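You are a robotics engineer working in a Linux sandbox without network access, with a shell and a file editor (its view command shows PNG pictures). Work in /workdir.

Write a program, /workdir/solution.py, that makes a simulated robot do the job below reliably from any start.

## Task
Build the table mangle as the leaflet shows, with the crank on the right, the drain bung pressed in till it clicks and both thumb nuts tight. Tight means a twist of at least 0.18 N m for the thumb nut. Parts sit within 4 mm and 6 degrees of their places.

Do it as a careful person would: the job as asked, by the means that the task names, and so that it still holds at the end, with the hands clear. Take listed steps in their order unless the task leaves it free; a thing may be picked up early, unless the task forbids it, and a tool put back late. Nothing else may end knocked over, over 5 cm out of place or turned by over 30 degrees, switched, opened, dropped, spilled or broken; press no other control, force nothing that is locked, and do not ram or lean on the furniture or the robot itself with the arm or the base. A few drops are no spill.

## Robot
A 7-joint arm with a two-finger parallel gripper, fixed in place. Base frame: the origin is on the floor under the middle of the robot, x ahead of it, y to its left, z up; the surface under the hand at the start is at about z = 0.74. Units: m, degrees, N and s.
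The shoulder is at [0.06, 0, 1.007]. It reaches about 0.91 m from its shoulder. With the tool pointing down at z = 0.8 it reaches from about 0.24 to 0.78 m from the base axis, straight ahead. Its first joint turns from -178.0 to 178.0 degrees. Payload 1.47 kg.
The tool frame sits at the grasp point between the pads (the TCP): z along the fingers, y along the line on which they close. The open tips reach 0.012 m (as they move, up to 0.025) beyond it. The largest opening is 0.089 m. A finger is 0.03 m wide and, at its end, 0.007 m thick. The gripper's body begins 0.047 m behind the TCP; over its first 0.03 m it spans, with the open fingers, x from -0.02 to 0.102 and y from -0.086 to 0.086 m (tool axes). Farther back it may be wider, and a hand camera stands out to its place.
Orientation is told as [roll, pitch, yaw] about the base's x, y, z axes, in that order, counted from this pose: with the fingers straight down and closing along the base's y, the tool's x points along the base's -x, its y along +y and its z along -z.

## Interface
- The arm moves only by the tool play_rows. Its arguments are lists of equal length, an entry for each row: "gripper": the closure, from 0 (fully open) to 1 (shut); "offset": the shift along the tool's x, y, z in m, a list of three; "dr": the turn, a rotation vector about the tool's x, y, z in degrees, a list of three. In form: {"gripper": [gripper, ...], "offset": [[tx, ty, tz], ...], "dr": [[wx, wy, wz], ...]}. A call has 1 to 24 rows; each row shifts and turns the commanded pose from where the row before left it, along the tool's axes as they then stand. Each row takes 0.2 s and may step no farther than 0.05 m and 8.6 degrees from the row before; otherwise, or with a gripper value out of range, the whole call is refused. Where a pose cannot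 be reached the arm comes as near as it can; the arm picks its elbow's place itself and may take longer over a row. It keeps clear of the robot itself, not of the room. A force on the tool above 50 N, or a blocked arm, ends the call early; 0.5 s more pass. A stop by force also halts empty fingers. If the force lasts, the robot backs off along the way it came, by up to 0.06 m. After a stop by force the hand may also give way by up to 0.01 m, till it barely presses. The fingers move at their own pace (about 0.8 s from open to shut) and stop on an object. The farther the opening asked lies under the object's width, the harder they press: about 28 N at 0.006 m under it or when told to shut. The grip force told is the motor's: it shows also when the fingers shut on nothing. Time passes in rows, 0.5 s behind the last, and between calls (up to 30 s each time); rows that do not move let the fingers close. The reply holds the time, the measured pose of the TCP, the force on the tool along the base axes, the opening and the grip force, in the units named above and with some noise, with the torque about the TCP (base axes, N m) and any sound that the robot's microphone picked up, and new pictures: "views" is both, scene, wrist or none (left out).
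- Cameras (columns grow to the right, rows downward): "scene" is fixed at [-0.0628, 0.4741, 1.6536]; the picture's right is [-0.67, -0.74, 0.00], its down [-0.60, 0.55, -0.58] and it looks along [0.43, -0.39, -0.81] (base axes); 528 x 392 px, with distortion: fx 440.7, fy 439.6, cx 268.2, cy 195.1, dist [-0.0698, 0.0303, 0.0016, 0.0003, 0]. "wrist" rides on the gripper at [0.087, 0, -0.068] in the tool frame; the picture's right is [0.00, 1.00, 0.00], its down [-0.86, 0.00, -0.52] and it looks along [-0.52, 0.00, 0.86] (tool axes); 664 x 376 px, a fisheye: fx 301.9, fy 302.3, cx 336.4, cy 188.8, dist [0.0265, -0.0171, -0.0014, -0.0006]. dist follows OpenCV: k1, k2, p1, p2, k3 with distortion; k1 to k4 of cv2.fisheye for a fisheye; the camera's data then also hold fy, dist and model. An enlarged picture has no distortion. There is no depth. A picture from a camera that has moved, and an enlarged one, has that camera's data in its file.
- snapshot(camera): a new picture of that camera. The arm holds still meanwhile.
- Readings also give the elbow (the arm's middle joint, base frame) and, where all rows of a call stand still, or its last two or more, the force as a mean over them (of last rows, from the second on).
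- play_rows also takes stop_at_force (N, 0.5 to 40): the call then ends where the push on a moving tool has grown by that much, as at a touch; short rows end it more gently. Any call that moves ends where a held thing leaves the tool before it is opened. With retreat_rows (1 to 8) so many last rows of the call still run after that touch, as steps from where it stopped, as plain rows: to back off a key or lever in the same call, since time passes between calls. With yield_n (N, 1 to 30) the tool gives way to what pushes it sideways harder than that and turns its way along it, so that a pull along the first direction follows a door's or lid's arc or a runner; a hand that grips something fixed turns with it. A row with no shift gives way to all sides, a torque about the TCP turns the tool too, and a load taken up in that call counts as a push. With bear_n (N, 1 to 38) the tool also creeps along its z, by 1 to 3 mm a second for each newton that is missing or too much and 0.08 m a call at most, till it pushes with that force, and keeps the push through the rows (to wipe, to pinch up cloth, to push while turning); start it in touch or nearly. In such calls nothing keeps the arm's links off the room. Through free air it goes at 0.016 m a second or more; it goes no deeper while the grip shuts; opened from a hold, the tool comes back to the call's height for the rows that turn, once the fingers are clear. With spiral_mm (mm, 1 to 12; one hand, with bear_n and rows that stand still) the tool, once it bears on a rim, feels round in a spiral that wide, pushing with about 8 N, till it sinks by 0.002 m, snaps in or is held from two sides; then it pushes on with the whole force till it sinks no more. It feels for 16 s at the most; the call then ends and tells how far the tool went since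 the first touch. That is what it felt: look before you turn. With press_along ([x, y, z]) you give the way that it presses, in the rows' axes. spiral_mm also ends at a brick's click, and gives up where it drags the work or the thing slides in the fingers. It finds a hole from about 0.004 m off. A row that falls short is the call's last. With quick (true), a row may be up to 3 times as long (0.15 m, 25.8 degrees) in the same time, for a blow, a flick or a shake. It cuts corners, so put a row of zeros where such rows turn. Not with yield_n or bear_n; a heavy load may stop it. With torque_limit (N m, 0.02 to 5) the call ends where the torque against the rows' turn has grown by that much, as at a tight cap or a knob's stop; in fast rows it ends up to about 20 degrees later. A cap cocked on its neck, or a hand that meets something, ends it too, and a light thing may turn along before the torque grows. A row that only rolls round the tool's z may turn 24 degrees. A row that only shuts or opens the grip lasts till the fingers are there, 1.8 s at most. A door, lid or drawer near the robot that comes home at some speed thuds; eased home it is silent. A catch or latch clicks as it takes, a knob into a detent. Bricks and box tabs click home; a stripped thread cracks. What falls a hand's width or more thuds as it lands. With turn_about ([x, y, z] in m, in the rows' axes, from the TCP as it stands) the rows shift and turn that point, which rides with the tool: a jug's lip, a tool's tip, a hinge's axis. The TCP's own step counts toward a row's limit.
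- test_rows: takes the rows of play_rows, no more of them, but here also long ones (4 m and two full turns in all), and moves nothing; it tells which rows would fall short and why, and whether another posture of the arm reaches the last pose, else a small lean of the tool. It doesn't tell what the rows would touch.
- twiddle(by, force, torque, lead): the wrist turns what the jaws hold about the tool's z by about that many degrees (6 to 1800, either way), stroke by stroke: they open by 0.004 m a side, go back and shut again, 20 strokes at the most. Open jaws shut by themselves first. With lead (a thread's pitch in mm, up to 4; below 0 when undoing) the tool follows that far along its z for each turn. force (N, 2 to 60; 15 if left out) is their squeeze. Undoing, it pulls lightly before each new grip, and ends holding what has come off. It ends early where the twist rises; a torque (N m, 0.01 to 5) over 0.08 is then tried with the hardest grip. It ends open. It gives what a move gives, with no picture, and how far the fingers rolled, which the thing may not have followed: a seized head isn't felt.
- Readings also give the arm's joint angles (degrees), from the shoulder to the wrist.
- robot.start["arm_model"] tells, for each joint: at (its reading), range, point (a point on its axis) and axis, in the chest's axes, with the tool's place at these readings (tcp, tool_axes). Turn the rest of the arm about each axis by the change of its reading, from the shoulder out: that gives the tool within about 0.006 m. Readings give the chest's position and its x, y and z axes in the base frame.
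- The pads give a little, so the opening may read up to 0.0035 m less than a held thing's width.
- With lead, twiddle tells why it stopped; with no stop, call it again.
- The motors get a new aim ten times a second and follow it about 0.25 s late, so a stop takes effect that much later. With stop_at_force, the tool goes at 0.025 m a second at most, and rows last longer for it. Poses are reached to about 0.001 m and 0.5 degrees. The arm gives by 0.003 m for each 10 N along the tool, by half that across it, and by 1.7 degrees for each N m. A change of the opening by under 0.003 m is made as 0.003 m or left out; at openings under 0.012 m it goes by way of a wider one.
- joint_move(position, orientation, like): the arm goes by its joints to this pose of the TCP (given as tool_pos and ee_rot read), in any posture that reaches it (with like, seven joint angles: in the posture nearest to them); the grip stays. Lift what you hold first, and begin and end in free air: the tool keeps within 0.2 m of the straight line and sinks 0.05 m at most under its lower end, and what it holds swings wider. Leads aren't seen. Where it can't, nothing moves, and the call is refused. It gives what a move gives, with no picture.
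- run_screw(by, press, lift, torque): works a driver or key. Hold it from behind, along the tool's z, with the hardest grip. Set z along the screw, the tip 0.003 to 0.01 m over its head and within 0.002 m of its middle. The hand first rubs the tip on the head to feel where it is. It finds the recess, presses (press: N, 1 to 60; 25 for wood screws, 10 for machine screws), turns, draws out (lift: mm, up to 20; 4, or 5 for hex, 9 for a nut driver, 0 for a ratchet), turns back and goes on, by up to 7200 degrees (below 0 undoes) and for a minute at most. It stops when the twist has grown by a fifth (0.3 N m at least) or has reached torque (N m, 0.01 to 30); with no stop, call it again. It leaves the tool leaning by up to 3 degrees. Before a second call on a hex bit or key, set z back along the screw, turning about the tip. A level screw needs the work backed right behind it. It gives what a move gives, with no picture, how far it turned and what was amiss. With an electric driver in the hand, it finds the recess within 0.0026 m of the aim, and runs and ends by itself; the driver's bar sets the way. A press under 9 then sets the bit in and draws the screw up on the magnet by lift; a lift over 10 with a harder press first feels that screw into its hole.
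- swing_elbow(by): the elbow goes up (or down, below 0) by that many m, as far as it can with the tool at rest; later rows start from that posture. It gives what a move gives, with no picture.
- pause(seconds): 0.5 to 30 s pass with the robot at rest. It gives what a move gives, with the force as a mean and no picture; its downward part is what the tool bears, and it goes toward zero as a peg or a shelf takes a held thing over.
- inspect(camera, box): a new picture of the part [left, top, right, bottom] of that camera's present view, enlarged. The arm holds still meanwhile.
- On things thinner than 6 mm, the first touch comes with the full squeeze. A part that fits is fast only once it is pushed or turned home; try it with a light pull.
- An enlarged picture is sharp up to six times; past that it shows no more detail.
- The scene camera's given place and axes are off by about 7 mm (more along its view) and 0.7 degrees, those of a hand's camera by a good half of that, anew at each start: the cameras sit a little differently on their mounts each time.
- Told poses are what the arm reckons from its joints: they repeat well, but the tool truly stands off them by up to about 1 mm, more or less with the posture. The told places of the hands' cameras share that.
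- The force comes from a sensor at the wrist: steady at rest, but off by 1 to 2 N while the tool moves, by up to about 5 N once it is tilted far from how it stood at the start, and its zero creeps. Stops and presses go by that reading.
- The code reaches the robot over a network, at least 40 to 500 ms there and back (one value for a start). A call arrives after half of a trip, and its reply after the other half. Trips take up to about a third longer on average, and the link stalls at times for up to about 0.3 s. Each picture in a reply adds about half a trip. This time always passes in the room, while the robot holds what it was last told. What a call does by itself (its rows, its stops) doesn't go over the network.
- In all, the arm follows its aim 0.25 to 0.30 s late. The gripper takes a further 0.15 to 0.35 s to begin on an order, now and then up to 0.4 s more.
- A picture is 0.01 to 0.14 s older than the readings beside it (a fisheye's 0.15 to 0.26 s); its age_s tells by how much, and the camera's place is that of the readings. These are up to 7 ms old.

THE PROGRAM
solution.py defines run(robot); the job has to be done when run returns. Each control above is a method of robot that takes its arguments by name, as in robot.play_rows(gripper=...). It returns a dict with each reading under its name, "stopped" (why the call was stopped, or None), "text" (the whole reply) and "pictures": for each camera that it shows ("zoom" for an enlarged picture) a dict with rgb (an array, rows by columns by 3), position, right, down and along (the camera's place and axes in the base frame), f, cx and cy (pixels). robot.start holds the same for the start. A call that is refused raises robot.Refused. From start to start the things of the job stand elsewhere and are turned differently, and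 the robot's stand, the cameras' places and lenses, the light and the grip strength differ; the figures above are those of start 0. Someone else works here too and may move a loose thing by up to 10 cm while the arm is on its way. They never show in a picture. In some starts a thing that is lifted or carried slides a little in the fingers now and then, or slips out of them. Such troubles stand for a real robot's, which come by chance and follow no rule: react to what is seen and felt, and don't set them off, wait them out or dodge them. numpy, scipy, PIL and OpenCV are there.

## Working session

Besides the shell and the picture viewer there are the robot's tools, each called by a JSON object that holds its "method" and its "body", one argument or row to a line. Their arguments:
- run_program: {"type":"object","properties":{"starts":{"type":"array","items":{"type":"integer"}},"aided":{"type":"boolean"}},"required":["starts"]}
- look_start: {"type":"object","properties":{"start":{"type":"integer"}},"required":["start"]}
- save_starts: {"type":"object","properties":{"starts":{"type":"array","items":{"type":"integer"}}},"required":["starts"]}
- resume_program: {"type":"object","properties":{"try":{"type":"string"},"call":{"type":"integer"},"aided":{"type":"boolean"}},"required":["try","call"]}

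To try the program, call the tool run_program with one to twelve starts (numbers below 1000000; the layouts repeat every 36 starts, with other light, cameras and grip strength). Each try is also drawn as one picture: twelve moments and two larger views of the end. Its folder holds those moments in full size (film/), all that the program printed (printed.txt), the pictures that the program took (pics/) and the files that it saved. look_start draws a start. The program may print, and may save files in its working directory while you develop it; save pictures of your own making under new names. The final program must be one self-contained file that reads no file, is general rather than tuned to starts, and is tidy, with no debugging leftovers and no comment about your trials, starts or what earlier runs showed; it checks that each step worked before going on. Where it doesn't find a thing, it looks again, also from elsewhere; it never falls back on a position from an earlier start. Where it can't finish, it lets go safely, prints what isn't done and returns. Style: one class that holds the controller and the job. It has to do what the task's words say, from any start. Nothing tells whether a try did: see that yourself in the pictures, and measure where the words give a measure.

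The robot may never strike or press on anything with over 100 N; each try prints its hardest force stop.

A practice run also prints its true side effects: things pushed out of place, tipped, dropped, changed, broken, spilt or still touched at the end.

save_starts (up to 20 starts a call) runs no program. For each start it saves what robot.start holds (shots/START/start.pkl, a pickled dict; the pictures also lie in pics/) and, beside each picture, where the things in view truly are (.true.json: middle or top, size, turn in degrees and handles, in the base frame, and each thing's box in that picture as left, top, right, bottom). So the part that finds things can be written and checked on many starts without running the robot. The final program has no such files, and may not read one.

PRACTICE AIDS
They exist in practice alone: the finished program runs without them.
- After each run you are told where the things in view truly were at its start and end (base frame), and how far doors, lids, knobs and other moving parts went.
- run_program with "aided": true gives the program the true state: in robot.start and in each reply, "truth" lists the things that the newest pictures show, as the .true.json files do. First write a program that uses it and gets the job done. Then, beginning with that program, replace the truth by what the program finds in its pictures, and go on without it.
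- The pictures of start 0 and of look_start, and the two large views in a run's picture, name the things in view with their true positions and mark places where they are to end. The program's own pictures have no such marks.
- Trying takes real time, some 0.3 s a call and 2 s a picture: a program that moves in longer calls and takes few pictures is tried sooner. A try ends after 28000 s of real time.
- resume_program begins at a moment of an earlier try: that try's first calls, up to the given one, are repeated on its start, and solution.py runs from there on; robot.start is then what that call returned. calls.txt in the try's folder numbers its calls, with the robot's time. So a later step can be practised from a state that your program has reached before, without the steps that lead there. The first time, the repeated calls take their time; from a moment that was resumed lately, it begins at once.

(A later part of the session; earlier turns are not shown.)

```bash
cd /workdir; sed -n 1,480p src/e_class.py
```

```text
# ---------------------------------------------------------------- the controller and the job

SECOND_TRIES = ((0, 0), (0, 0), (0, 1), (0, -1), (1.5, 0), (-1.5, 0))
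NUT_TWIST = 0.27
CARRY_HEIGHT = 55.0
TRIES = 12


class MangleBuilder:
    """The controller and the job. A step that goes wrong raises RuntimeError and is tried again."""

    def __init__(self, robot):
        self.robot = robot
        self.heard = ""
        self.read(robot.start)
        self.aim = self.tool
        self.opening = FULL_OPENING
        self.wide = view_of(robot.start["pictures"]["wrist"])
        self.camera = inv(self.tool) @ self.wide.pose
        self.forearm = model_of(forearm_solids(), 8)
        self.frame_model = model_of(frame_solids(), 2)
        self.neighbours = model_of(neighbour_solids(), 6)
        self.crank = model_of(crank_solids(), 1.5)
        self.crank_room = model_of(crank_room_solids(), 6)
        self.kinds = kit()
        self.frame = None
        self.parts = []
        self.stands = []
        self.rails = []
        self.misses = []
        self.snags = []
        self.held = None
        self.attempt = 0
        self.chance = np.random.default_rng(0)

    def whim(self):
        """A random extra cost that grows as a step goes wrong, so that it is not tried the same way again."""
        return self.chance.uniform(0, min(self.attempt, 5))

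    # ------------------------------------------------------------ moving

    def read(self, reply):
        self.reply = reply
        self.tool = shift(*np.array(reply["tool_pos"]) * 1000)
        self.tool[:3, :3] = Rotation.from_euler("xyz", reply["ee_rot"], degrees=True).as_matrix()
        self.tool = self.tool @ spin("y", 180)
        self.heard += str(reply.get("heard", ""))
        self.gap = reply["finger_gap"] * 1000
        self.force = np.array(reply.get("mean force", reply["ft_force"]))

    def play(self, *poses, pace=45.0, still=0, **options):
        """Goes straight through the poses, pace mm a row; gives why it was stopped, if it was."""
        rows = []
        for pose in poses:
            change = inv(self.aim) @ pose
            turn = turn_of(change)
            count = int(np.ceil(max(norm(change[:3, 3]) / pace, norm(turn) / 8, 0.1)))
            rows += [(twist(-turn * k / count)[:3, :3] @ change[:3, 3] / count / 1000, turn / count)
                     for k in range(count)]
            self.aim = pose
        rows += [(np.zeros(3), np.zeros(3))] * still
        for first in range(0, len(rows), 24):
            batch = rows[first:first + 24]
            self.read(self.robot.play_rows(gripper=[1 - self.opening / FULL_OPENING] * len(batch),
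                                           offset=[row[0].tolist() for row in batch],
                                           dr=[row[1].tolist() for row in batch], **options))
            if self.reply["stopped"]:
                self.aim = self.tool
                return self.reply["stopped"]
        return None

    def move(self, *poses, pace=45.0, still=0):
        """A move through free air, which has to arrive."""
        stopped = self.play(*poses, pace=pace, still=still)
        self.check_load()
        miss = inv(self.aim) @ self.tool
        if stopped or norm(miss[:3, 3]) > 6 or norm(turn_of(miss)) > 3:
            self.aim = self.tool
            raise RuntimeError(stopped or "the arm fell short")

    def bodies(self, tool, gap=None):
        """The hand and what it holds, at a tool pose."""
        gap = self.gap if gap is None else gap
        load = [(self.held.kind.model, tool @ self.held.in_hand)] if self.held else []
        return [(hand_model(), tool), (fingers_model(round(max(gap, 0))), tool), *load]

    def things(self, *but):
        """The frame and the parts whose places are known."""
        return [(self.frame_model, self.frame)] + [
            (part.kind.model, part.pose) for part in self.parts
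            if part is not self.held and not any(part is other for other in but)]

    def obstacles(self, *but):
        return [*self.things(*but), (self.neighbours, self.frame), *self.rails]

    def lifted(self, tool, floor, margin):
        """The tool pose raised till the hand and its load are over the floor height and clear of things."""
        low = lowest_point(self.bodies(tool)) - BOARD_HEIGHT
        obstacles, height = self.obstacles(), max(low, floor)
        while height < 225:
            raised = within_reach(shift(z=height - low) @ tool)
            forearms = [(self.forearm, pose) for pose in forearm_poses(raised)]
            if clearance(self.bodies(raised), obstacles, margin) >= margin and clearance(forearms, self.things(), 1) > 0:
                break
            height += 20
        return shift(z=height - low) @ tool

    def lift_elbow(self):
        """The elbow drifts sideways as the hand turns, and then the forearm would come low."""
        if abs(swivel(posture(self.tool)[0], 1000 * np.array(self.reply["elbow"]) - SHOULDER)) > 25:
            self.read(self.robot.swing_elbow(by=0.2))
            self.check_load()

    def travel(self, goal, still=0, margin=20.0):
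        """Crosses to the goal no higher than it has to, leaving and arriving straight up and down."""
        if goal[2, 2] > -0.85:
            self.lift_elbow()
        self.aim = start = self.tool
        turn = norm(turn_of(inv(start) @ goal))
        floor, spacing = (CARRY_HEIGHT, 30) if self.held else (100, 40)
        if norm(goal[:2, 3] - start[:2, 3]) < 40 and turn < 30:
            floor, margin = 0, min(clearance(self.bodies(end), self.obstacles(), margin) for end in (start, goal)) - 2
        level = blend(start, goal, 2 + int(max(norm(goal[:3, 3] - start[:3, 3]) / spacing, turn / 7.5)))
        lifts = np.array([self.lifted(pose, floor, margin)[2, 3] - pose[2, 3] for pose in level])
        heights = np.array([pose[2, 3] for pose in level])
        needed = np.maximum(heights, maximum_filter1d((heights + lifts) * (lifts > 0), 3))
        arch = np.minimum(np.maximum.accumulate(needed), np.maximum.accumulate(needed[::-1])[::-1])
        way = [within_reach(shift(z=rise) @ pose) for rise, pose in zip(arch - heights, level)]
        self.move(*way, goal, pace=49, still=still)

    def bring(self, goal, margin=20.0):
        """Carries the held part to the goal. Rather than over the work, it goes low round its back."""
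        model = self.held.kind.model
        here, there = (apply(inv(self.frame) @ tool @ self.held.in_hand, model.middle) for tool in (self.tool, goal))
        side, back = np.sign(here[0]), 100 + 0.4 * self.gap
        if abs(here[0]) > 125 and side * there[0] < 50:
            stops = [side * (140 + model.radius)] * int(here[1] < 90) + [1.4 * there[0]]
            for x in stops:
                stop = shift(*self.frame[:3, :3] @ ((x, back, 0) - there)) @ goal
                self.travel(within_reach(self.lifted(stop, CARRY_HEIGHT, 20)))
        self.travel(goal, 3, margin)

    def settle(self, goal, tolerance=0.6):
        """Brings the measured pose onto the goal. Each try comes in anew, which frees the joints' friction."""
        self.move(goal, pace=20, still=2)
        aside = shift(*2 * unit(np.cross(UP, goal[:3, 3])) + 2 * UP)
        for _ in range(4):
            miss = inv(self.tool) @ goal
            if norm(goal[:2, 3] - self.tool[:2, 3]) < tolerance and norm(miss[:3, 3]) < 1 and norm(turn_of(miss)) < 0.3:
                return
            aim = self.aim @ shift(*0.7 * miss[:3, 3]) @ twist(0.7 * turn_of(miss))
            self.move(aside @ aim, aside @ aim, aim, still=2)

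    def sink(self, depth, force=5.0, pace=4.0, up=UP):
        """Goes straight down till it has gone the depth or meets the force; gives the depth left."""
        start = self.tool[:3, 3]
        stopped = self.play(shift(*-depth * up) @ self.aim, pace=pace, stop_at_force=force)
        self.check_load()
        return depth - (start - self.tool[:3, 3]) @ up if stopped else 0.0

    def bear(self, force, rows=6):
        """Presses straight down with a steady force."""
        self.play(still=rows, bear_n=force, press_along=(-UP @ self.tool[:3, :3]).tolist())
        self.aim = self.tool

    def rise(self, height, up=UP):
        self.move(within_reach(shift(*height * up) @ self.aim), pace=15)

    def set_opening(self, opening):
        self.opening = float(np.clip(opening, 0, FULL_OPENING))
        self.play(self.aim)
        self.play(still=2)

    def check_load(self):
        """Notes a part that has left the fingers."""
        if self.held and self.gap < self.held.width - 4:
            part, self.held = self.held, None
            part.pose = self.tool @ part.in_hand
            self.lose(part)
            raise RuntimeError(f"the {part.kind.name} slipped out of the fingers")

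    def get_ready(self, azimuth):
        """Brings the arm into its plain elbow-up posture, high over the table and well before the shelf."""
        self.play(within_reach(shift(z=max(0, READY_PLACE[2] - self.tool[2, 3])) @ self.tool))
        self.play(self.aim @ spin("z", -self.reply["joint angles"][6] / 2))
        way = [spin("z", angle) @ shift(*READY_PLACE) @ hand_at(0)
               for angle in np.linspace(bearing_of(self.tool[:3, 3]), azimuth, 4)]
        self.play(*blend(self.aim, way[0], 6), *way)
        joints = [azimuth, *READY_JOINTS[1:]]
        if abs(np.subtract(self.reply["joint angles"], joints)).max() > 15:
            self.read(self.robot.joint_move(position=(way[-1][:3, 3] / 1000).tolist(),
                                            orientation=[0, 0, wrap(azimuth + 180)], like=joints))
        self.aim = self.tool

    # ------------------------------------------------------------ looking

    def picture(self, point, radius):
        """An enlarged picture from the hand's camera of what is within the radius of the point."""
        local = apply(inv(self.tool @ self.camera), point)
        half = np.clip(self.wide.focal[0] * np.arctan(radius / norm(local)), 120, self.wide.size[1] / 2 - 1)
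        spot = np.clip(pixels(self.wide, local), half, self.wide.size - half)
        box = [int(edge) for edge in (*(spot - half), *(spot + half))]
        view = view_of(self.robot.inspect(camera="wrist", box=box)["pictures"]["zoom"])
        view.pose = self.tool @ self.camera
        view.fingers = [(fingers_model(round(max(self.gap, 0))), self.tool)]
        return view

    def look(self, point, turn=0.0, lean=-10.0, distance=330.0, radius=240.0, insist=False):
        """Looks at a point from above, the camera turned by about that much from the far side."""
        choices = []
        for less, more, farther in product((1,) if insist else (1, 0.75, 0.5), range(-60, 31, 10), (0, 40, 80)):
            hand = hand_at(bearing_of(point) + turn * less, lean + more)
            tool = shift(*point - apply(hand, CAMERA_PLACE + (distance + farther) * CAMERA_AXIS)) @ hand
            toil = 60 * strain(tool) ** 4 + 100 * (strain(tool) > 0.95) + 10 * self.whim()
            choices.append((toil + abs(more) + 40 * (1 - less) + farther / 3, within_reach(tool)))
        for _, tool in sorted(choices, key=lambda choice: choice[0]):
            if clearance(self.bodies(tool), self.obstacles(), 25) >= 25:
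                self.travel(tool, still=3)
                return self.picture(point, radius)
        raise RuntimeError("there is no room to look from")

    def spot_frame(self, view):
        """The frame's rough pose, its back away from the robot, from one wide picture."""
        spots = np.array(list(product(range(200, 900, 15), range(-600, 601, 15), [BOARD_HEIGHT + 13])))
        red = paint_at(view, "red", project(view, spots)[None], 3)[0]
        guesses = []
        for _ in range(3):
            spot = spots[red.argmax()]
            red[norm(spots - spot, axis=1) < 80] = 0
            for turn in (-30, 0, 30):
                pose = shift(*spot[:2], BOARD_HEIGHT) @ spin("z", bearing_of(spot) - 90 + turn)
                guesses.append(search(self.frame_model, pose, [view], (50, 50, 0, 0, 0, 20), paint="red", rounds=6))
        return max(guesses, key=lambda guess: guess[1])[0]

    def find_frame(self, scene):
        """Finds the frame and, from several sides of it, the hand camera's mounting error.

        Gives the views, or nothing if they do not bear out what the scene picture suggested.
        """
        self.frame = self.spot_frame(view_of(scene))
        self.get_ready(bearing_of(self.frame[:3, 3]))
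        views = []
        for x, turn, lean in ((0, 0, -20), (-30, 85, 0), (-120, 0, 0), (120, 0, 0), (30, -85, 0)):
            views.append(self.look(apply(self.frame, [x, 0, 70]), turn, lean, 340))
            spread = (45, 45, 0, 0, 0, 5) if len(views) == 1 else (10, 10, 0, 0, 0, 2)
            self.frame, _ = search(self.frame_model, self.frame, views, spread, paint="red", rounds=6)
        found = fit(self.frame_model, self.frame, views, (10, 10, 0.5, 0, 0, 3),
                    reaches=(16, 12, 9, 7, 5, 4, 3, 3), mount_doubt=(4, 4, 8, 0.7, 0.7, 0.7))
        if found.support < 0.4:
            return None
        self.frame, self.camera = found.pose, inv(self.tool) @ views[-1].pose
        return views

    def survey(self):
        """Finds the frame and the parts; if the frame does not show, the arm makes way for a new picture."""
        scene = self.robot.start["pictures"]["scene"]
        for azimuth in (-70, 70, 0):
            views = self.find_frame(scene)
            if views:
                self.find_parts(views)
                self.stands = [(part.kind.model, part.pose) for part in self.parts
                               if not part.kind.small and part.kind.name != "pan"]
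                self.rails = [(model_of(rail_solids(), 2), shift(*(part.pose - self.frame)[:2, 3]) @ self.frame)
                              for part in self.loose(self.kinds["guard"])]
                return
            self.get_ready(azimuth)
            scene = self.robot.snapshot(camera="scene")["pictures"]["scene"]
        raise RuntimeError("the frame was not found")

    # ------------------------------------------------------------ keeping track of the parts

    def forget(self, part):
        self.parts = [other for other in self.parts if other is not part]

    def lose(self, part):
        """Forgets a part that may have fallen, but for where to start looking."""
        self.forget(part)
        part.kind.lost_at = apply(part.pose, part.kind.model.middle)
        self.unsettle(part.kind, shift(z=BOARD_HEIGHT + 15 - part.kind.lost_at[2]) @ part.pose, 30)

    def missing(self, kind):
        return kind.count - sum(part.kind is kind for part in self.parts)

    def match(self, kind, spot, turn, views, fallen):
        """The best way to lay a kind of part over what the views show round a spot.

        A part that has fallen may lie any way up, and tilted too.
        """
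        blockers = self.things()
        shown = [unhidden(view, spot + block((-9, 9), (-9, 9), [0]), blockers).mean() for view in views]
        ranks = [norm(project(view, spot) / view.size - 0.5) - 4 * share for view, share in zip(views, shown)]
        views = [views[index] for index in np.argsort(ranks)[:3]]
        axes = spin("z", bearing_of(self.frame[:3, 0]) + turn)

        def likeliest(poses, spread, count):
            guesses = [search(kind.model, pose, views, spread, blockers, axes, kind.paint, 3 if kind.small else 7)
                       for pose in poses]
            guesses.sort(key=lambda guess: self.overlap(kind, guess[0]) / 50 * fallen - guess[1])
            return [pose for pose, _ in guesses[:count]]

        poses = []
        for rest in kind.rests if fallen or kind.name == "bung" else kind.rests[:1]:
            period = kind.period if abs(rest[2, 2]) > 0.9 or not kind.small else 360
            rise = 0 if fallen else apply(rest - kind.rests[0], kind.core)[2]
            poses += [shift(*spot + rise * UP) @ axes @ spin("z", more) @ shift(*-apply(rest, kind.core)) @ rest
                      for more in range(0, period or 1, 30 if kind.small else 180)]
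        rise, roll, pitch = kind.slack
        if kind.small:
            spread = (7, 7, 7 * fallen, 0, 0, 18)
        else:
            spread = (35, 20, 20, 25, 12, 8) if fallen else (35, 15, rise / 2, roll, pitch, 7)
        guesses = likeliest(poses, spread, 3 + 2 * fallen)
        slack = (3, 0, 0) if fallen and kind.small else kind.slack
        finds = [self.sight(kind, pose, views, blockers, 2 if kind.small else 4, slack) for pose in guesses]
        if fallen:
            if kind.small and max(found.merit for found in finds) > 0.15:
                middle = shift(*apply(guesses[0], kind.core))
                turns = Rotation.random(60 if kind.period == 0 else 150, random_state=0).as_rotvec(degrees=True)
                guesses = likeliest([middle @ twist(turn) @ shift(*-kind.core) for turn in turns],
                                    (4, 4, 4, 20, 20, 20), 5)
            for pose in guesses:
                tilted = self.sight(kind, pose, views, blockers, *((3, (6, 20, 20)) if kind.small else (8, (12, 20, 8))))
                finds.append(self.sight(kind, tilted.pose, views, blockers, 2, (3, 6, 6 if kind.small else 2)))
                finds[-1].merit -= 0.06 * kind.small
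            for found in finds:
                found.merit -= np.clip(0.06 * (self.hovering(kind, found.pose) - 1.5), 0, 0.2) * kind.small
                found.merit -= max(0, self.overlap(kind, found.pose) - 3) / 20
                found.merit *= np.clip(sum(shown) / 1.7, 0.5, 1) if kind.small else 1
        best = max(finds, key=lambda found: found.merit * min(1, found.count / 120))
        best.merit *= min(1, best.count / 120)
        if fallen and kind.name == "spring":
            best.merit += 0.8 * (coiling(views, best.pose, blockers) - 0.45)
        best.pose = righted(kind, best.pose) if fallen else best.pose
        return best

    def overlap(self, kind, pose):
        """How deep a part at the pose would reach into the frame and what is fitted to it."""
        loose = [part for part in self.parts if not part.placed]
        return -min(0, clearance([(kind.model, pose)], self.things(*loose), 1))

    def hovering(self, kind, pose):
        """How far a part at the pose would be from resting on the board, the table or a thing."""
        body = [(kind.model, pose)]
        x, y, _ = apply(inv(self.frame) @ pose, kind.model.middle)
        height = lowest_point(body) - self.frame[2, 3]
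        if abs(x) > 385 or y > 172:
            height = min(height, height + 9, key=abs)
        return min(height, abs(clearance(body, self.things(), 10))) if height > 0 else -height

    def sight(self, kind, pose, views, blockers, doubt, slack=None):
        """Measures a part that lies within about the doubt (mm) and the slack of a pose."""
        rise, roll, pitch = slack or kind.slack
        axes = spin("z", bearing_of(pose[:3, 0]))
        turn = np.degrees(0.8 * doubt / kind.model.radius)
        pose, score = search(kind.model, pose, views, (doubt, doubt, rise / 2, roll / 2, pitch / 2, turn),
                             blockers, axes, kind.paint, rounds=4)
        found = fit(kind.model, pose, views, (doubt, doubt, 0.4 + rise, min(roll, 8), min(pitch, 8), turn),
                    blockers, axes)
        found.merit = score * found.support
        return found

    def ground(self, beyond):
        """A grid on the board, the frame's base and the pan, and with beyond also on the table round them."""
        x, y = np.meshgrid(np.arange(-399.0, 400 + 60 * beyond, 3), np.arange(-138.0, 187 + 60 * beyond, 3))
        pan = any(part.placed and part.kind.name == "pan" for part in self.parts)
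        z = np.select([pan & (abs(x) < 86) & (abs(y) < 41), (abs(x) < 125) & (abs(y - 4) < 64), (x < 400) & (y < 187)],
                      [17, 13, 0], -9)
        return apply(self.frame, np.dstack([x, y, z]))

    def likely_spots(self, kind, views, fallen):
        """Where the views show the kind's paint. A fallen part may also lie up on something."""
        rest = kind.rests[2 if fallen and kind.name == "guard" else 0]
        grid = self.ground(fallen) + (apply(rest, kind.core)[2] + kind.slack[0] / 2) * UP
        count, things, high = 10 if kind.small else 2, self.things(), []
        low = [(score - self.unlikeliness(kind, spot), spot, turn)
               for score, spot, turn in paint_spots(views, kind, rest, grid, things, count + 5 * fallen)
               if distance_to(self.neighbours, apply(inv(self.frame), [spot]), 3) >= 3]
        for height in range(0, 190, 20 if kind.small else 36)[1:] if fallen else ():
            high += [(score - self.unlikeliness(kind, spot), spot, turn)
                     for score, spot, turn in paint_spots(views, kind, rest, grid + height * UP, things, count)
                     if 2 < min(distance_to(model, apply(inv(pose), [spot]), 200) for model, pose in things)
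                     < kind.model.radius]
        return [spot[1:] for spots, most in ((low, count), (high, count // 2 + 1))
                for spot in sorted(spots, key=lambda spot: -spot[0])[:most]]

    def unlikeliness(self, kind, spot):
        """What speaks against a find: its distance from where the part was lost, and earlier false finds there."""
        distance = 0 if kind.lost_at is None else norm((spot - kind.lost_at)[:2])
        misled = sum(other is kind and norm(place - spot) < 20 for other, place in self.misses)
        return min(distance, 450) / 3000 + 0.08 * misled

    def take_stock(self, views, kinds, fallen=False):
        """Adds the missing parts of these kinds that the views show."""
        for kind in sorted(filter(self.missing, kinds), key=lambda kind: -kind.size.prod()):
            finds = []
            for spot, turn in self.likely_spots(kind, views, fallen):
                if sum(found.merit > 0.6 for found in finds) < self.missing(kind):
                    finds.append(self.match(kind, spot, turn, views, fallen))
                    finds[-1].merit -= self.unlikeliness(kind, apply(finds[-1].pose, kind.core))
            for found in sorted(finds, key=lambda found: -found.merit):
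                if found.merit > 0.4 and self.missing(kind) and self.is_free(kind, found.pose, fallen):
                    self.unsettle(kind, found.pose, 10 if fallen else -10)
                    self.parts.append(Record(kind=kind, pose=found.pose, placed=False, views=[],
                                             fallen=fallen or kind.small and bool(self.stands)))

    def is_free(self, kind, pose, fallen):
        """Whether a part could be at the pose. A fallen one may have shoved loose parts from where they were."""
        middle = apply(pose, kind.core)
        loose = [part for part in self.parts if fallen and not part.placed]
        bodies = [(self.neighbours, self.frame), *((part.kind.model, part.pose) for part in loose)]
        return (clearance([(kind.model, pose)], self.things(*loose), 1) > -2.5 - 2.5 * fallen
                and all(distance_to(model, apply(inv(place), [middle]), 3) >= 3 for model, place in bodies))

    def unsettle(self, kind, pose, reach):
        """Notes that the small loose parts within reach of a part at the pose may have been knocked over."""
        for part in self.parts:
            if part.kind.small and not part.placed and clearance([(kind.model, pose)], [(part.kind.model, part.pose)], 99) < reach:
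                part.fallen = True

    def look_round(self, point, distance, radius):
        return [self.look(point, turn, lean, distance, radius) for turn, lean in ((85, 0), (0, -25), (-85, 0))]

    def find_parts(self, views=(), sweeps=6):
        """Looks where parts were lost and then over the board, from side after side, till none is missing."""
        kinds = list(self.kinds.values())
        for kind in filter(self.missing, kinds):
            if kind.lost_at is not None:
                spot = np.array([*kind.lost_at[:2], BOARD_HEIGHT + 60])
                views = [*self.look_round(spot, 330, 220), self.look(spot, 0, 20, 330, 220)]
                self.review(views[1])
                self.take_stock(views, [kind], fallen=True)
        sides = ((0, -10), (70, -10), (-70, -10), (0, -35), (100, 5), (-100, 5))
        for sweep, (turn, lean) in enumerate(sides[:sweeps]):
            if not any(map(self.missing, kinds)):
                return
            for x in (-270, 0, 270):
                views = [*views[-7:], self.look(apply(self.frame, [x, 20, 10]), turn, lean)]
                self.review(views[-1])
            self.take_stock(views, kinds)
            if sweep:
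                self.take_stock(views, kinds, fallen=True)

    def examine(self, part):
        """Looks closely at a fallen part from three sides to learn just how it lies."""
        kind = part.kind
        middle = apply(part.pose, kind.core)
        views = self.look_round(middle, 200 + kind.model.radius, 30 + kind.model.radius)
        self.forget(part)
        found = self.match(kind, middle, bearing_of((inv(self.frame) @ part.pose)[:3, 0]), views, True)
        if found.merit < 0.35:
            self.misses.append((kind, middle))
        else:
            self.parts.append(Record(kind=kind, pose=found.pose, placed=False, fallen=False, views=views))

    def review(self, view):
        """Checks the loose parts that the view shows against it, and forgets those that are gone."""
        for part in [part for part in self.parts if not part.placed]:
            middle = apply(part.pose, part.kind.model.middle)
            if unhidden(view, middle + block((-12, 12), (-12, 12), [0]), self.things(part)).all():
                part.views = [] if part.kind.small else [*part.views[-2:], view]
                if self.sight(part.kind, part.pose, [view], self.things(part), 2).merit < 0.3:
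                    self.misses.append((part.kind, middle))
                    self.forget(part)

    def tell_ends(self, part):
        """Looks at a part's side from near, and turns its pose end for end if its mark says so."""
        kind = part.kind
        middle = apply(part.pose, kind.model.middle)
        turn = (bearing_of(part.pose[:3, 2]) - bearing_of(middle)) % 180 - 90 if abs(part.pose[2, 2]) < 0.7 else 0
        view = self.look(middle, turn, -10, 200 + kind.model.radius, kind.model.radius + 25, insist=True)
        blockers, guesses = self.things(part), []
        for pose in (part.pose, part.pose @ kind.flip):
            pose = self.sight(kind, pose, [view], blockers, 4).pose
            guesses.append((search(kind.mark, pose, [view], (1, 1, 0, 0, 0, 0), blockers)[1], pose))
        part.pose = max(guesses, key=lambda guess: guess[0])[1]

    # ------------------------------------------------------------ choosing grips

    def room(self, tool, gaps, part, pose):
```

```bash
cd /workdir; sed -n 481,948p src/e_class.py
```

```text
        """The least gap round the hand, at these openings, on its way down to a part at a pose."""
        others = self.obstacles(part)
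        models = [hand_model(), *(fingers_model(round(min(gap, FULL_OPENING))) for gap in gaps)]
        floor = min(self.frame[2, 3] + 1, lowest_point([(part.kind.model, pose)]))
        if lowest_point([(model, tool) for model in models]) < floor + 1:
            return 0
        room = clearance([(hand_model(), tool)], [(part.kind.model, pose)], 10)
        room = clearance([(self.forearm, place) for place in forearm_poses(tool)], others, room)
        for rise in (0, 15, 40, 80):
            room = clearance([(model, shift(*rise * way_out(tool)) @ tool) for model in models], others, room)
            if room < 0:
                break
        return room

    def snagged(self, tool):
        """How often the fingers have met something on their way down to about this tool pose."""
        return sum(norm((snag - tool)[:2, 3]) < 15 and tool[2, 3] < snag[2, 3] + 1
                   and abs(snag[:3, 1] @ tool[:3, 1]) > 0.9 for snag in self.snags)

    def best_way(self, part, poses, grip, most_lift=0.0, start=None):
        """Of these equal poses of a part, the one where the hand holds it with the least trouble.

        The part may stay up to most_lift above the pose if the hand has no room lower down.
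        The more it has to turn from the start pose, the more it sweeps over on the way.
        """
        best, gaps = Record(cost=np.inf), (grip.width - 1, grip.width + 2 * grip.play)
        toils, whim = [(effort(pose @ grip.pose), pose) for pose in poses], 0.5 * self.whim()
        toils = [(toil + (0 if start is None else norm(turn_of(inv(start) @ pose)) * part.kind.model.radius / 3000), pose)
                 for toil, pose in toils if toil < 12]
        for toil, pose in sorted(toils, key=lambda pair: pair[0]):
            if toil + 1.5 > best.cost:
                break
            for lift in np.linspace(most_lift, 0, 1 + int(3 * most_lift ** 0.4)):
                raised = shift(z=lift) @ pose
                room = self.room(raised @ grip.pose, gaps, part, raised)
                if room < min(2, 0.8 + most_lift / 40):
                    break
                cost = toil + 4 * lift / max(most_lift, 1) + 8 / room + 6 * self.snagged(raised @ grip.pose) + whim
                if cost < best.cost:
                    best = Record(cost=cost, pose=pose, lift=lift)
        return best

    def plan(self, parts, seats, grips, most_lift=0.0):
        """The part, the grip and the ways to take it up and to put it on one of the seats that cost least."""
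        best, kind = Record(cost=np.inf), parts[0].kind
        choices = [(part, twins(kind, part.pose)) for part in parts]
        if not kind.small:
            choices = [(part, [pose]) for part, poses in choices for pose in poses]
        for grip in sorted(grips, key=lambda grip: grip.cost):
            takes = [(self.best_way(part, poses, grip), part) for part, poses in choices if grip.cost < best.cost]
            puts = [pose for seat in seats for pose in twins(kind, self.frame @ seat)
                    if abs((pose @ grip.pose)[2, 1]) < 0.3]
            for take, part in sorted(takes, key=lambda pair: pair[0].cost)[:1 if kind.small else 2]:
                if grip.cost + take.cost < best.cost:
                    put = self.best_way(part, puts, grip, most_lift, take.pose)
                    if grip.cost + take.cost + put.cost < best.cost:
                        best = Record(cost=grip.cost + take.cost + put.cost, part=part, grip=grip, take=take.pose,
                                      seat=inv(self.frame) @ put.pose, lift=put.lift)
        return best if np.isfinite(best.cost) else None

    def free_poses(self, part, rest):
        """Poses on the board with room round a part at this rest, each with a cost for how unhandy it is."""
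        model, others = part.kind.model, [*self.obstacles(part), *self.stands, (self.crank_room, self.frame)]
        middle, reach = apply(part.pose, model.middle), min(model.radius + 30, 55)
        spots = [spot for spot in apply(self.frame, block(range(-360, 361, 30), range(-115, 151, 30), [0]))
                 if all(distance_to(other, apply(inv(pose), [spot + 5 * UP]), reach) >= reach for other, pose in others)]
        spots.sort(key=lambda spot: norm(spot - middle) + abs(norm(spot[:2]) - 480))
        if part.kind.small:
            return [(rank / 30, shift(*spot) @ spin("z", turn + 10 * rank) @ rest)
                    for rank, spot in enumerate(spots[:90]) for turn in range(0, 360, 30)]
        square = wrap(2 * (bearing_of(self.frame[:3, 0]) - bearing_of(rest[:3, 0]))) / 2
        poses = [(rank / 50 + abs(more) / 20, shift(*spot) @ spin("z", square + more) @ rest)
                 for rank, spot in enumerate(spots) for more in (0, 30, -30, 90, -90, 180)]
        return [(cost, pose) for cost, pose in poses
                if (abs(apply(inv(self.frame) @ pose, model.skin) - (0, 25, 0))[:, :2] < (400, 165)).all()
                and clearance([(model, pose)], others, 8) >= 8]

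    def plan_move(self, part, grips):
        """A way to put a part where one of the grips can take it, or one that tips it toward upright."""
        for _, group in groupby(moving_grips(part.kind, part.pose), key=lambda grip: grip.tips):
            ways = ((grip.cost + self.best_way(part, [part.pose], grip).cost, grip) for grip in group)
            for _, grip in sorted(islice((way for way in ways if way[0] < np.inf), 30), key=lambda way: way[0])[:4]:
                onward = onward_grips(part.kind, grip.rest, grips) or [grip]
                puts = [(cost + effort(put @ grip.pose) + effort(put @ other.pose), put, other)
                        for cost, put in self.free_poses(part, grip.rest) for other in onward]
                for cost, put, other in sorted(puts, key=lambda put: put[0])[:600]:
                    if cost < 16 and all(self.room(put @ each.pose, (each.width, each.width + 14), part, put) > 4
                                         for each in (other, grip)):
                        return Record(part=part, grip=grip, take=part.pose, put=put)
        return None

    def touch_at(self, part, tips, way):
        """The tool pose at which the shut tips, coming down from there, first meet something.

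        Gives nothing if the hand has no room there or on its way on.
        """
        tool, things = tips @ shift(z=-tip_reach(0)), [(part.kind.model, part.pose), *self.obstacles(part)]
        if effort(tool) > 12:
            return None
        for _ in range(12):
            fingers = [(fingers_model(0), tool)]
            gap = clearance(fingers, things, lowest_point(fingers) - self.frame[2, 3] - 0.3)
            if gap < 2.2:
                break
            tool = shift(z=1.8 - gap) @ tool
        slides = [shift(*share * way) for share in (0, 0.5, 1)]
        if all(self.room(slide @ tool, [0], part, slide @ part.pose) > 1 for slide in slides):
            return tool
        return None

    def plan_push(self, part):
        """Where the shut tips can come down behind a hemmed-in part, and the way to push it into the open."""
        model, others, choices = part.kind.model, self.obstacles(part), []
        middle, (bottom, top) = apply(part.pose, part.kind.core), extent(model, part.pose, UP)
        least = clearance([(model, part.pose)], others, 1) - 1.5
        for heading, length in product(range(0, 360, 15), (45, 22)):
            axes = shift(*middle[:2], top + 20) @ spin("z", heading)
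            way, skin = length * axes[:3, 0], apply(inv(axes) @ part.pose, model.skin)
            rooms = [clearance([(model, shift(*share * way) @ part.pose)], others, 40) for share in (0.1, 0.3, 0.6, 1)]
            x, y, _ = apply(inv(self.frame), middle + way)
            if min(rooms) < least or abs(x) > 380 or not -110 < y < 170:
                continue
            for aside in np.array([0, 0.6, -0.6]) * abs(skin[:, 1]).max():
                rear = skin[abs(skin[:, 1] - aside) < 10, 0].min(initial=0)
                choices += [(abs(lean) / 15 + abs(aside) / 20 - rooms[-1] / 5 - back / 8 + self.chance.uniform(0, 5),
                             way, axes @ shift(rear - back, aside) @ hand_at(turn, lean))
                            for turn, lean, back in product((0, 90, 180, 270), (0, 25, -25, 45, -45), (-2, 4, 11, 19))]
        best, deepest = None, 0
        for _, way, tips in sorted(choices, key=lambda choice: choice[0])[:500]:
            tool = self.touch_at(part, tips, way)
            if tool is not None:
                fingers = [(fingers_model(0), shift(*0.5 * way) @ shift(z=-2) @ tool)]
                bite = min(top - lowest_point(fingers), -3 * clearance(fingers, [(model, part.pose)], 1))
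                if bite > deepest:
                    best, deepest = (tool, way), bite
                if bite > min(8, top - bottom - 1):
                    break
        return best

    def plan_press(self, part):
        """Where the shut tips can press on the highest end of a part."""
        skin = apply(part.pose, part.kind.model.skin)
        skin = skin[np.argsort(-skin[:, 2])][:len(skin) // 12]
        heading = bearing_of(self.frame[:3, 0])
        for spot, roll, turn in product(skin[::1 + len(skin) // 40], (0, 25, -25), (0, 90, 180, 270)):
            tool = self.touch_at(part, shift(*spot + 8 * UP) @ hand_at(heading + turn) @ spin("x", roll), -10 * UP)
            if tool is not None:
                return tool, -30 * UP
        return None

    # ------------------------------------------------------------ taking and putting

    def last_look(self, part, hover):
        """Goes to the hover pose and gives a picture of the part; from straight above if it is hidden from there."""
        model, eye = part.kind.model, (hover @ self.camera)[:3, 3]
        middle, skin = apply(part.pose, model.middle), apply(part.pose, model.skin)
        hidden = [hidden_by(other, apply(inv(pose), eye), apply(inv(pose), skin)) for other, pose in self.things(part)]
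        view = None
        if np.any(hidden, axis=0).mean() > 0.4:
            view = self.look(middle, wrap(bearing_of(hover[:3, 0]) - bearing_of(middle)), -30, 200, model.radius + 14)
        self.travel(within_reach(hover), still=3)
        return view or self.picture(middle, model.radius + 14)

    def pick(self, plan):
        """Takes the planned part, after a last look at it from just above."""
        part, kind = plan.part, plan.part.kind
        self.opening = min(plan.grip.width + 2 * plan.grip.play, FULL_OPENING)
        part.pose = plan.take
        view = self.last_look(part, hover_over(kind, part.pose, plan.grip, 35))
        found = self.sight(kind, part.pose, [view], self.things(part), 3)
        ends_show = kind.small or kind.name in ("pan", "bar")
        if found.merit < (0.42 if kind.small and not part.views else 0.25) or ends_show and found.firm < 0.2:
            self.forget(part)
            raise RuntimeError(f"the {kind.name} is not where it was")
        if part.views:
            found = self.sight(kind, found.pose, [view, *part.views], self.things(part), 1.5)
        part.pose, part.views, part.home = found.pose, [], found.pose
        self.grasp(part, plan.grip)

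    def grasp(self, part, grip):
        self.settle(hover_over(part.kind, part.pose, grip, 4), 0.4 if grip.play < 3 else 0.8)
        self.close_on(part, grip)

    def close_on(self, part, grip):
        """Lowers the open fingers round a part, shuts them and lifts it."""
        goal = part.pose @ grip.pose
        up = way_out(goal)
        depth = (self.tool - goal)[:3, 3] @ up
        if self.sink(depth, up=up) > max(2, 0.25 * depth):
            self.snags.append(self.tool)
            self.rise(depth + 16, up)
            self.lose(part)
            raise RuntimeError(f"the fingers met something at the {part.kind.name}")
        self.set_opening(grip.width - 8)
        if not -4 < self.gap - grip.width < 2.5:
            self.set_opening(grip.width + 2 * grip.play)
            self.rise(depth + 16, up)
            self.lose(part)
            raise RuntimeError(f"the fingers missed the {part.kind.name}")
        part.width, part.in_hand = self.gap, inv(self.tool) @ part.pose
        part.in_hand = self.squared(part, grip)
        self.held, part.kind.lost_at = part, None
        self.rise(30, unit(up + UP))

    def squared(self, part, grip):
        """The part's pose in the hand once the pads have centred and squared it."""
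        across = (part.in_hand @ grip.pose)[:3, 1]
        pivot = shift(*apply(part.in_hand @ grip.pose, [0, 0, tip_reach(grip.width)]))
        pose = nudged(part.in_hand, pivot, [0, 0, 0, *swing(across, np.array([0.0, 1, 0]))])
        return shift(y=-pivot[1, 3]) @ pose

    def check_hold(self, view):
        """Measures where the held part sits in the hand; it may have slid down or swung."""
        part, kind = self.held, self.held.kind
        pose, blockers = self.tool @ part.in_hand, self.things()
        axes = shift(*apply(self.tool, [0, 0, tip_reach(self.gap) - 6])) @ spin("z", bearing_of(self.tool[:3, 1]) - 90)
        found = fit(kind.model, pose, [view], (0.05, 0.5, 1, 0.1, 0.1, 0.2), blockers, axes, (10, 7, 5, 4, 3))
        swings = 0 if kind.name == "spring" else 12 if kind.small else 7
        slid, _ = search(kind.model, pose, [view], (0, 0.5, 10, 0, swings, 0), blockers, axes, kind.paint, rounds=7)
        slid = fit(kind.model, slid, [view], (0.3, 0.5, 1.5, 0.3, swings / 4, 0.3), blockers, axes)
        if slid.support > found.support + 0.15:
            found = slid
        if found.support > 0.35:
            part.in_hand = inv(self.tool) @ found.pose
        return found

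    def check_frame(self, view, least_count=80):
        """Measures the frame anew; it stands loose on the board."""
        blockers = [(part.kind.model, self.tool @ part.in_hand if part is self.held else part.pose)
                    for part in self.parts]
        found = fit(self.frame_model, self.frame, [view], (1, 1, 0.4, 0, 0, 0.1), blockers, self.frame,
                    reaches=(9, 7, 5, 4, 3))
        if found.support > 0.45 and found.count > least_count:
            for part in self.parts:
                if part.placed:
                    part.pose = found.pose @ inv(self.frame) @ part.pose
            self.frame = found.pose
        return found

    def let_go(self, opening, rise):
        if self.held:
            self.held.pose = self.tool @ self.held.in_hand
        self.held = None
        self.set_opening(opening)
        self.rise(rise)

    def lower_to(self, pose):
        """Brings the held part gently down at a pose on the board."""
        part = self.held
        self.travel(within_reach(shift(z=25) @ pose @ inv(part.in_hand)), still=3)
        self.check_hold(self.picture(apply(self.tool @ part.in_hand, part.kind.model.middle),
                                     part.kind.model.radius + 14))
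        self.settle(shift(z=14) @ pose @ inv(part.in_hand))
        self.sink(21, force=4, pace=2)

    def set_down(self, pose):
        part = self.held
        self.lower_to(pose)
        self.let_go(self.gap + 8, 45)
        part.pose, part.fallen = pose, True

    def shove(self, part, plan):
        """Pushes a part that the fingers cannot get round. It then has to be found anew."""
        self.lose(part)
        if not plan:
            self.misses.append((part.kind, apply(part.pose, part.kind.core)))
            raise RuntimeError(f"the hand has no room to get at the {part.kind.name}")
        tool, way = plan
        up = way_out(tool)
        self.set_opening(0)
        self.travel(hover_over(part.kind, part.pose, Record(pose=inv(part.pose) @ tool, width=0), 10), still=2)
        self.sink((self.tool - tool)[:3, 3] @ up + 5, force=2.5, pace=2, up=up)
        self.play(shift(*way) @ self.tool, pace=3, stop_at_force=10)
        self.play(shift(*-0.08 * way) @ self.tool, shift(*50 * up - 0.08 * way) @ self.tool, pace=10)
        raise RuntimeError(f"the {part.kind.name} had to be pushed")

    def move_aside(self, part, grips=()):
        plan = self.plan_move(part, grips)
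        if not plan:
            self.shove(part, self.plan_push(part))
        self.pick(plan)
        self.set_down(plan.put)

    def plan_tilt(self, guard, seats):
        """A way to get at a fallen guard's faces with a slanting hand, whose fingers tilt it as they shut."""
        lying = guard.pose
        for tilt, pose in product((16, -16, 32, -32), (lying, lying @ shift(z=60) @ spin("y", 180))):
            guard.pose = pose @ spin("x", tilt)
            if guard.pose[2, 2] > 0.45 and clearance([(guard.kind.model, guard.pose)], self.obstacles(guard), 1) > -2:
                play = 60 * np.sin(np.radians(abs(tilt))) + 2.5
                plan = self.plan([guard], seats, [grip_of((x, 0, 37), 0, 0, 5, play, abs(x)) for x in (0, 30, -30)])
                if plan:
                    return plan
        guard.pose = lying
        return None

    def plan_lay(self, guard, seat):
        """A way to take a lying guard by its edges."""
        level = resting(guard.kind.model, levelled(guard.kind, guard.pose))
        level = shift(*apply(guard.pose, guard.kind.core)[:2], self.frame[2, 3]) @ level
        if norm((level - guard.pose)[:3, 3]) < 3 and norm(turn_of(inv(level) @ guard.pose)) < 5:
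            guard.pose = level
        grips = []
        for x, heading, lean, play in product((0, 30, -30, 55, -55), (0, 180), (0, 10, -10), (4, 2)):
            grips.append(grip_of((x, 0, abs(lean) / 4 - 1.3), heading, lean, 60, play, abs(x) / 10 + 4 - play))
            grips[-1].pose = shift(z=30) @ spin("x", 90) @ grips[-1].pose
        return self.plan([guard], [seat], grips)

    def raise_guard(self, guard, seats):
        """Gives the plan by which a fallen guard is then in the hand, or lays it on the rails with an edge jutting out.

        It slides as the fingers tilt it, so it is stood on the board between them for a deeper hold.
        """
        rails = self.rails[0][1]
        by_faces = self.plan_tilt(guard, seats)
        plan = by_faces or self.plan_lay(guard, inv(self.frame) @ rails @ shift(0, 24, RAIL_TOP + 2.5) @ spin("x", 90))
        if not plan:
            self.shove(guard, self.plan_push(guard))
        guard.pose = guard.home = plan.take
        self.opening = plan.grip.width + 2 * plan.grip.play
        self.travel(hover_over(guard.kind, guard.pose, plan.grip, 25))
        self.grasp(guard, plan.grip)
        if not by_faces:
            self.set_down(self.frame @ plan.seat)
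            return None
        guard.home = rails @ shift(y=-55) @ inv(seats[0]) @ plan.seat
        self.lower_to(guard.home)
        guard.pose, self.held = guard.home, None
        self.set_opening(12)
        self.close_on(guard, plan.grip)
        return plan

    def loose(self, kind):
        return [part for part in self.parts if part.kind is kind and not part.placed]

    def fetch(self, kind, seat, aims, grips, most_lift):
        """Finds a loose part of the kind and takes it in a grip that suits one of the aims."""
        for _ in range(8):
            if self.missing(kind):
                self.find_parts()
            if not self.loose(kind):
                raise RuntimeError(f"the {kind.name} was not found")
            count = len(self.parts)
            for part in self.loose(kind):
                if part.fallen:
                    self.examine(part)
            if len(self.parts) == count:
                middles = [apply(part.pose, kind.model.middle) for part in self.loose(kind)]
                self.review(self.look(np.mean(middles, axis=0)))
            if len(self.parts) < count:
                self.find_parts(sweeps=2)
                continue
            if kind.flip is not None:
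                self.tell_ends(self.loose(kind)[0])
            sure = [part for part in self.loose(kind) if kind.name != "nut" or part.pose[2, 2] > 0.97]
            plan = sure and self.plan(sure, aims, grips, most_lift)
            if plan:
                self.pick(plan)
                return plan
            part = self.loose(kind)[0]
            off = apply(part.pose, kind.core) - apply(self.frame @ seat, kind.core)
            if norm(off[:2]) < 8 and part.pose[2, 2] > 0.95:
                self.shove(part, self.plan_press(part))
            elif kind.name != "guard" or part.pose[2, 2] > 0.8 or not self.rails:
                self.move_aside(part, grips)
            elif plan := self.raise_guard(part, aims):
                return plan
        raise RuntimeError(f"the {kind.name} could not be taken")

    def line_up(self):
        """Measures the held part and the frame under it in one picture."""
        part = self.held
        view = self.picture(apply(self.tool @ part.in_hand, part.kind.model.middle) - 10 * UP,
                            part.kind.model.radius + 30)
        self.check_hold(view)
        self.check_frame(view, 20 if part.kind.name == "nut" else 80)

    def insert(self, plan, entry, slack=1.5, force=6.0, margin=20.0):
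        """Lowers the held part to its seat, which it first can touch from the entry height over it."""
        part = plan.part
        self.bring(within_reach(shift(z=entry + 14) @ self.frame @ plan.seat @ inv(part.in_hand)), margin)
        for aside in SECOND_TRIES:
            self.line_up()
            goal = self.frame @ shift(*aside) @ plan.seat @ inv(part.in_hand)
            self.settle(shift(z=entry + 3) @ goal, 0.45)
            beyond = 0.0 if plan.lift else 2.0
            short = self.sink(self.tool[2, 3] - goal[2, 3] - plan.lift + beyond, force) - beyond
            if slack < short < slack + 4:
                self.bear(force)
                short = self.tool[2, 3] - goal[2, 3] - plan.lift
            if short < slack:
                return
            self.move(shift(z=goal[2, 3] + entry + 14 - self.aim[2, 3]) @ self.aim, pace=10, still=3)
        raise RuntimeError(f"the {part.kind.name} does not go in")

    def release(self, plan, rise):
        """Leaves the held part at its seat and draws the hand up."""
        self.let_go(plan.grip.width + 2 * plan.grip.play, rise)
        plan.part.pose, plan.part.placed = self.frame @ plan.seat, True

    def seated(self, kind, seat):
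        """The part of the kind that is taken to be at the seat, if there is one."""
        spot = apply(self.frame @ seat, kind.model.middle)
        return next((part for part in self.parts
                     if part.kind is kind and norm(apply(part.pose, kind.model.middle) - spot) < 12), None)

    def sight_seat(self, kind, seat):
        """Looks at a seat and measures a part of the kind there."""
        view = self.look(apply(self.frame @ seat, kind.model.middle), -85 * int(seat[0, 3] / POST_X), 5,
                         220 + kind.model.radius, 45 + kind.model.radius)
        self.check_frame(view)
        blockers = self.things(self.seated(kind, seat))
        pose, score = search(kind.model, self.frame @ seat, [view], (2, 2, 0, 0, 0, 1), blockers, paint=kind.paint)
        found = fit(kind.model, pose, [view], (1, 1, 0.5, 0.5, 0.5, 0.5), blockers)
        found.off = norm(apply(found.pose, kind.model.middle) - apply(self.frame @ seat, kind.model.middle))
        found.merit = score * found.support
        if kind.name == "spring":
            found.merit = coiling([view], self.frame @ seat, blockers)
        return found

    def check_seat(self, kind, seat):
        """Gives the part of the kind that is seen to sit at the seat, if one does."""
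        found, part = self.sight_seat(kind, seat), self.seated(kind, seat)
        least_merit, most_off = {"pan": (0.4, 2.2), "bung": (0.4, 5.5), "spring": (0.35, 6), "nut": (0.18, 2.5)}.get(kind.name, (0.4, 3))
        if found.merit > least_merit and found.off < most_off:
            self.forget(part)
            kind.lost_at = None
            self.parts.append(Record(kind=kind, pose=found.pose if kind.name == "pan" else self.frame @ seat,
                                     placed=True))
            return self.parts[-1]
        if part and part.placed:
            self.lose(part)
        return None

    def install(self, name, seat, grips, put, most_lift=0.0, aims=None):
        """Gets a part of that name onto its seat by means of put, unless it is seen there already.

        aims are the poses that the hand has to be able to hold it in, if not the seat itself.
        """
        kind = self.kinds[name]
        part = (self.missing(kind) or self.seated(kind, seat)) and self.check_seat(kind, seat)
        if not part:
            put(self.fetch(kind, seat, aims or [seat], grips, most_lift))
            part = self.check_seat(kind, seat)
        if not part:
            raise RuntimeError(f"the {name} is not in its place")
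        return part

    def put_back(self):
        """Sets the held part down where it came from; if the arm cannot get there, on what is under it."""
        part = self.held
        try:
            self.set_down(part.home)
        except RuntimeError:
            if self.held is not part:
                raise
            self.sink(lowest_point(self.bodies(self.tool)) - BOARD_HEIGHT + 12, force=4)
            self.let_go(self.gap + 8, 45)
            self.lose(part)

    def clear_hand(self):
        """Puts back what the hand holds and straightens the arm over the table."""
        self.aim = self.tool
        if self.held:
            self.put_back()
        self.play(within_reach(shift(z=40) @ self.tool), pace=10)
        self.get_ready(bearing_of(self.frame[:3, 3]))
```

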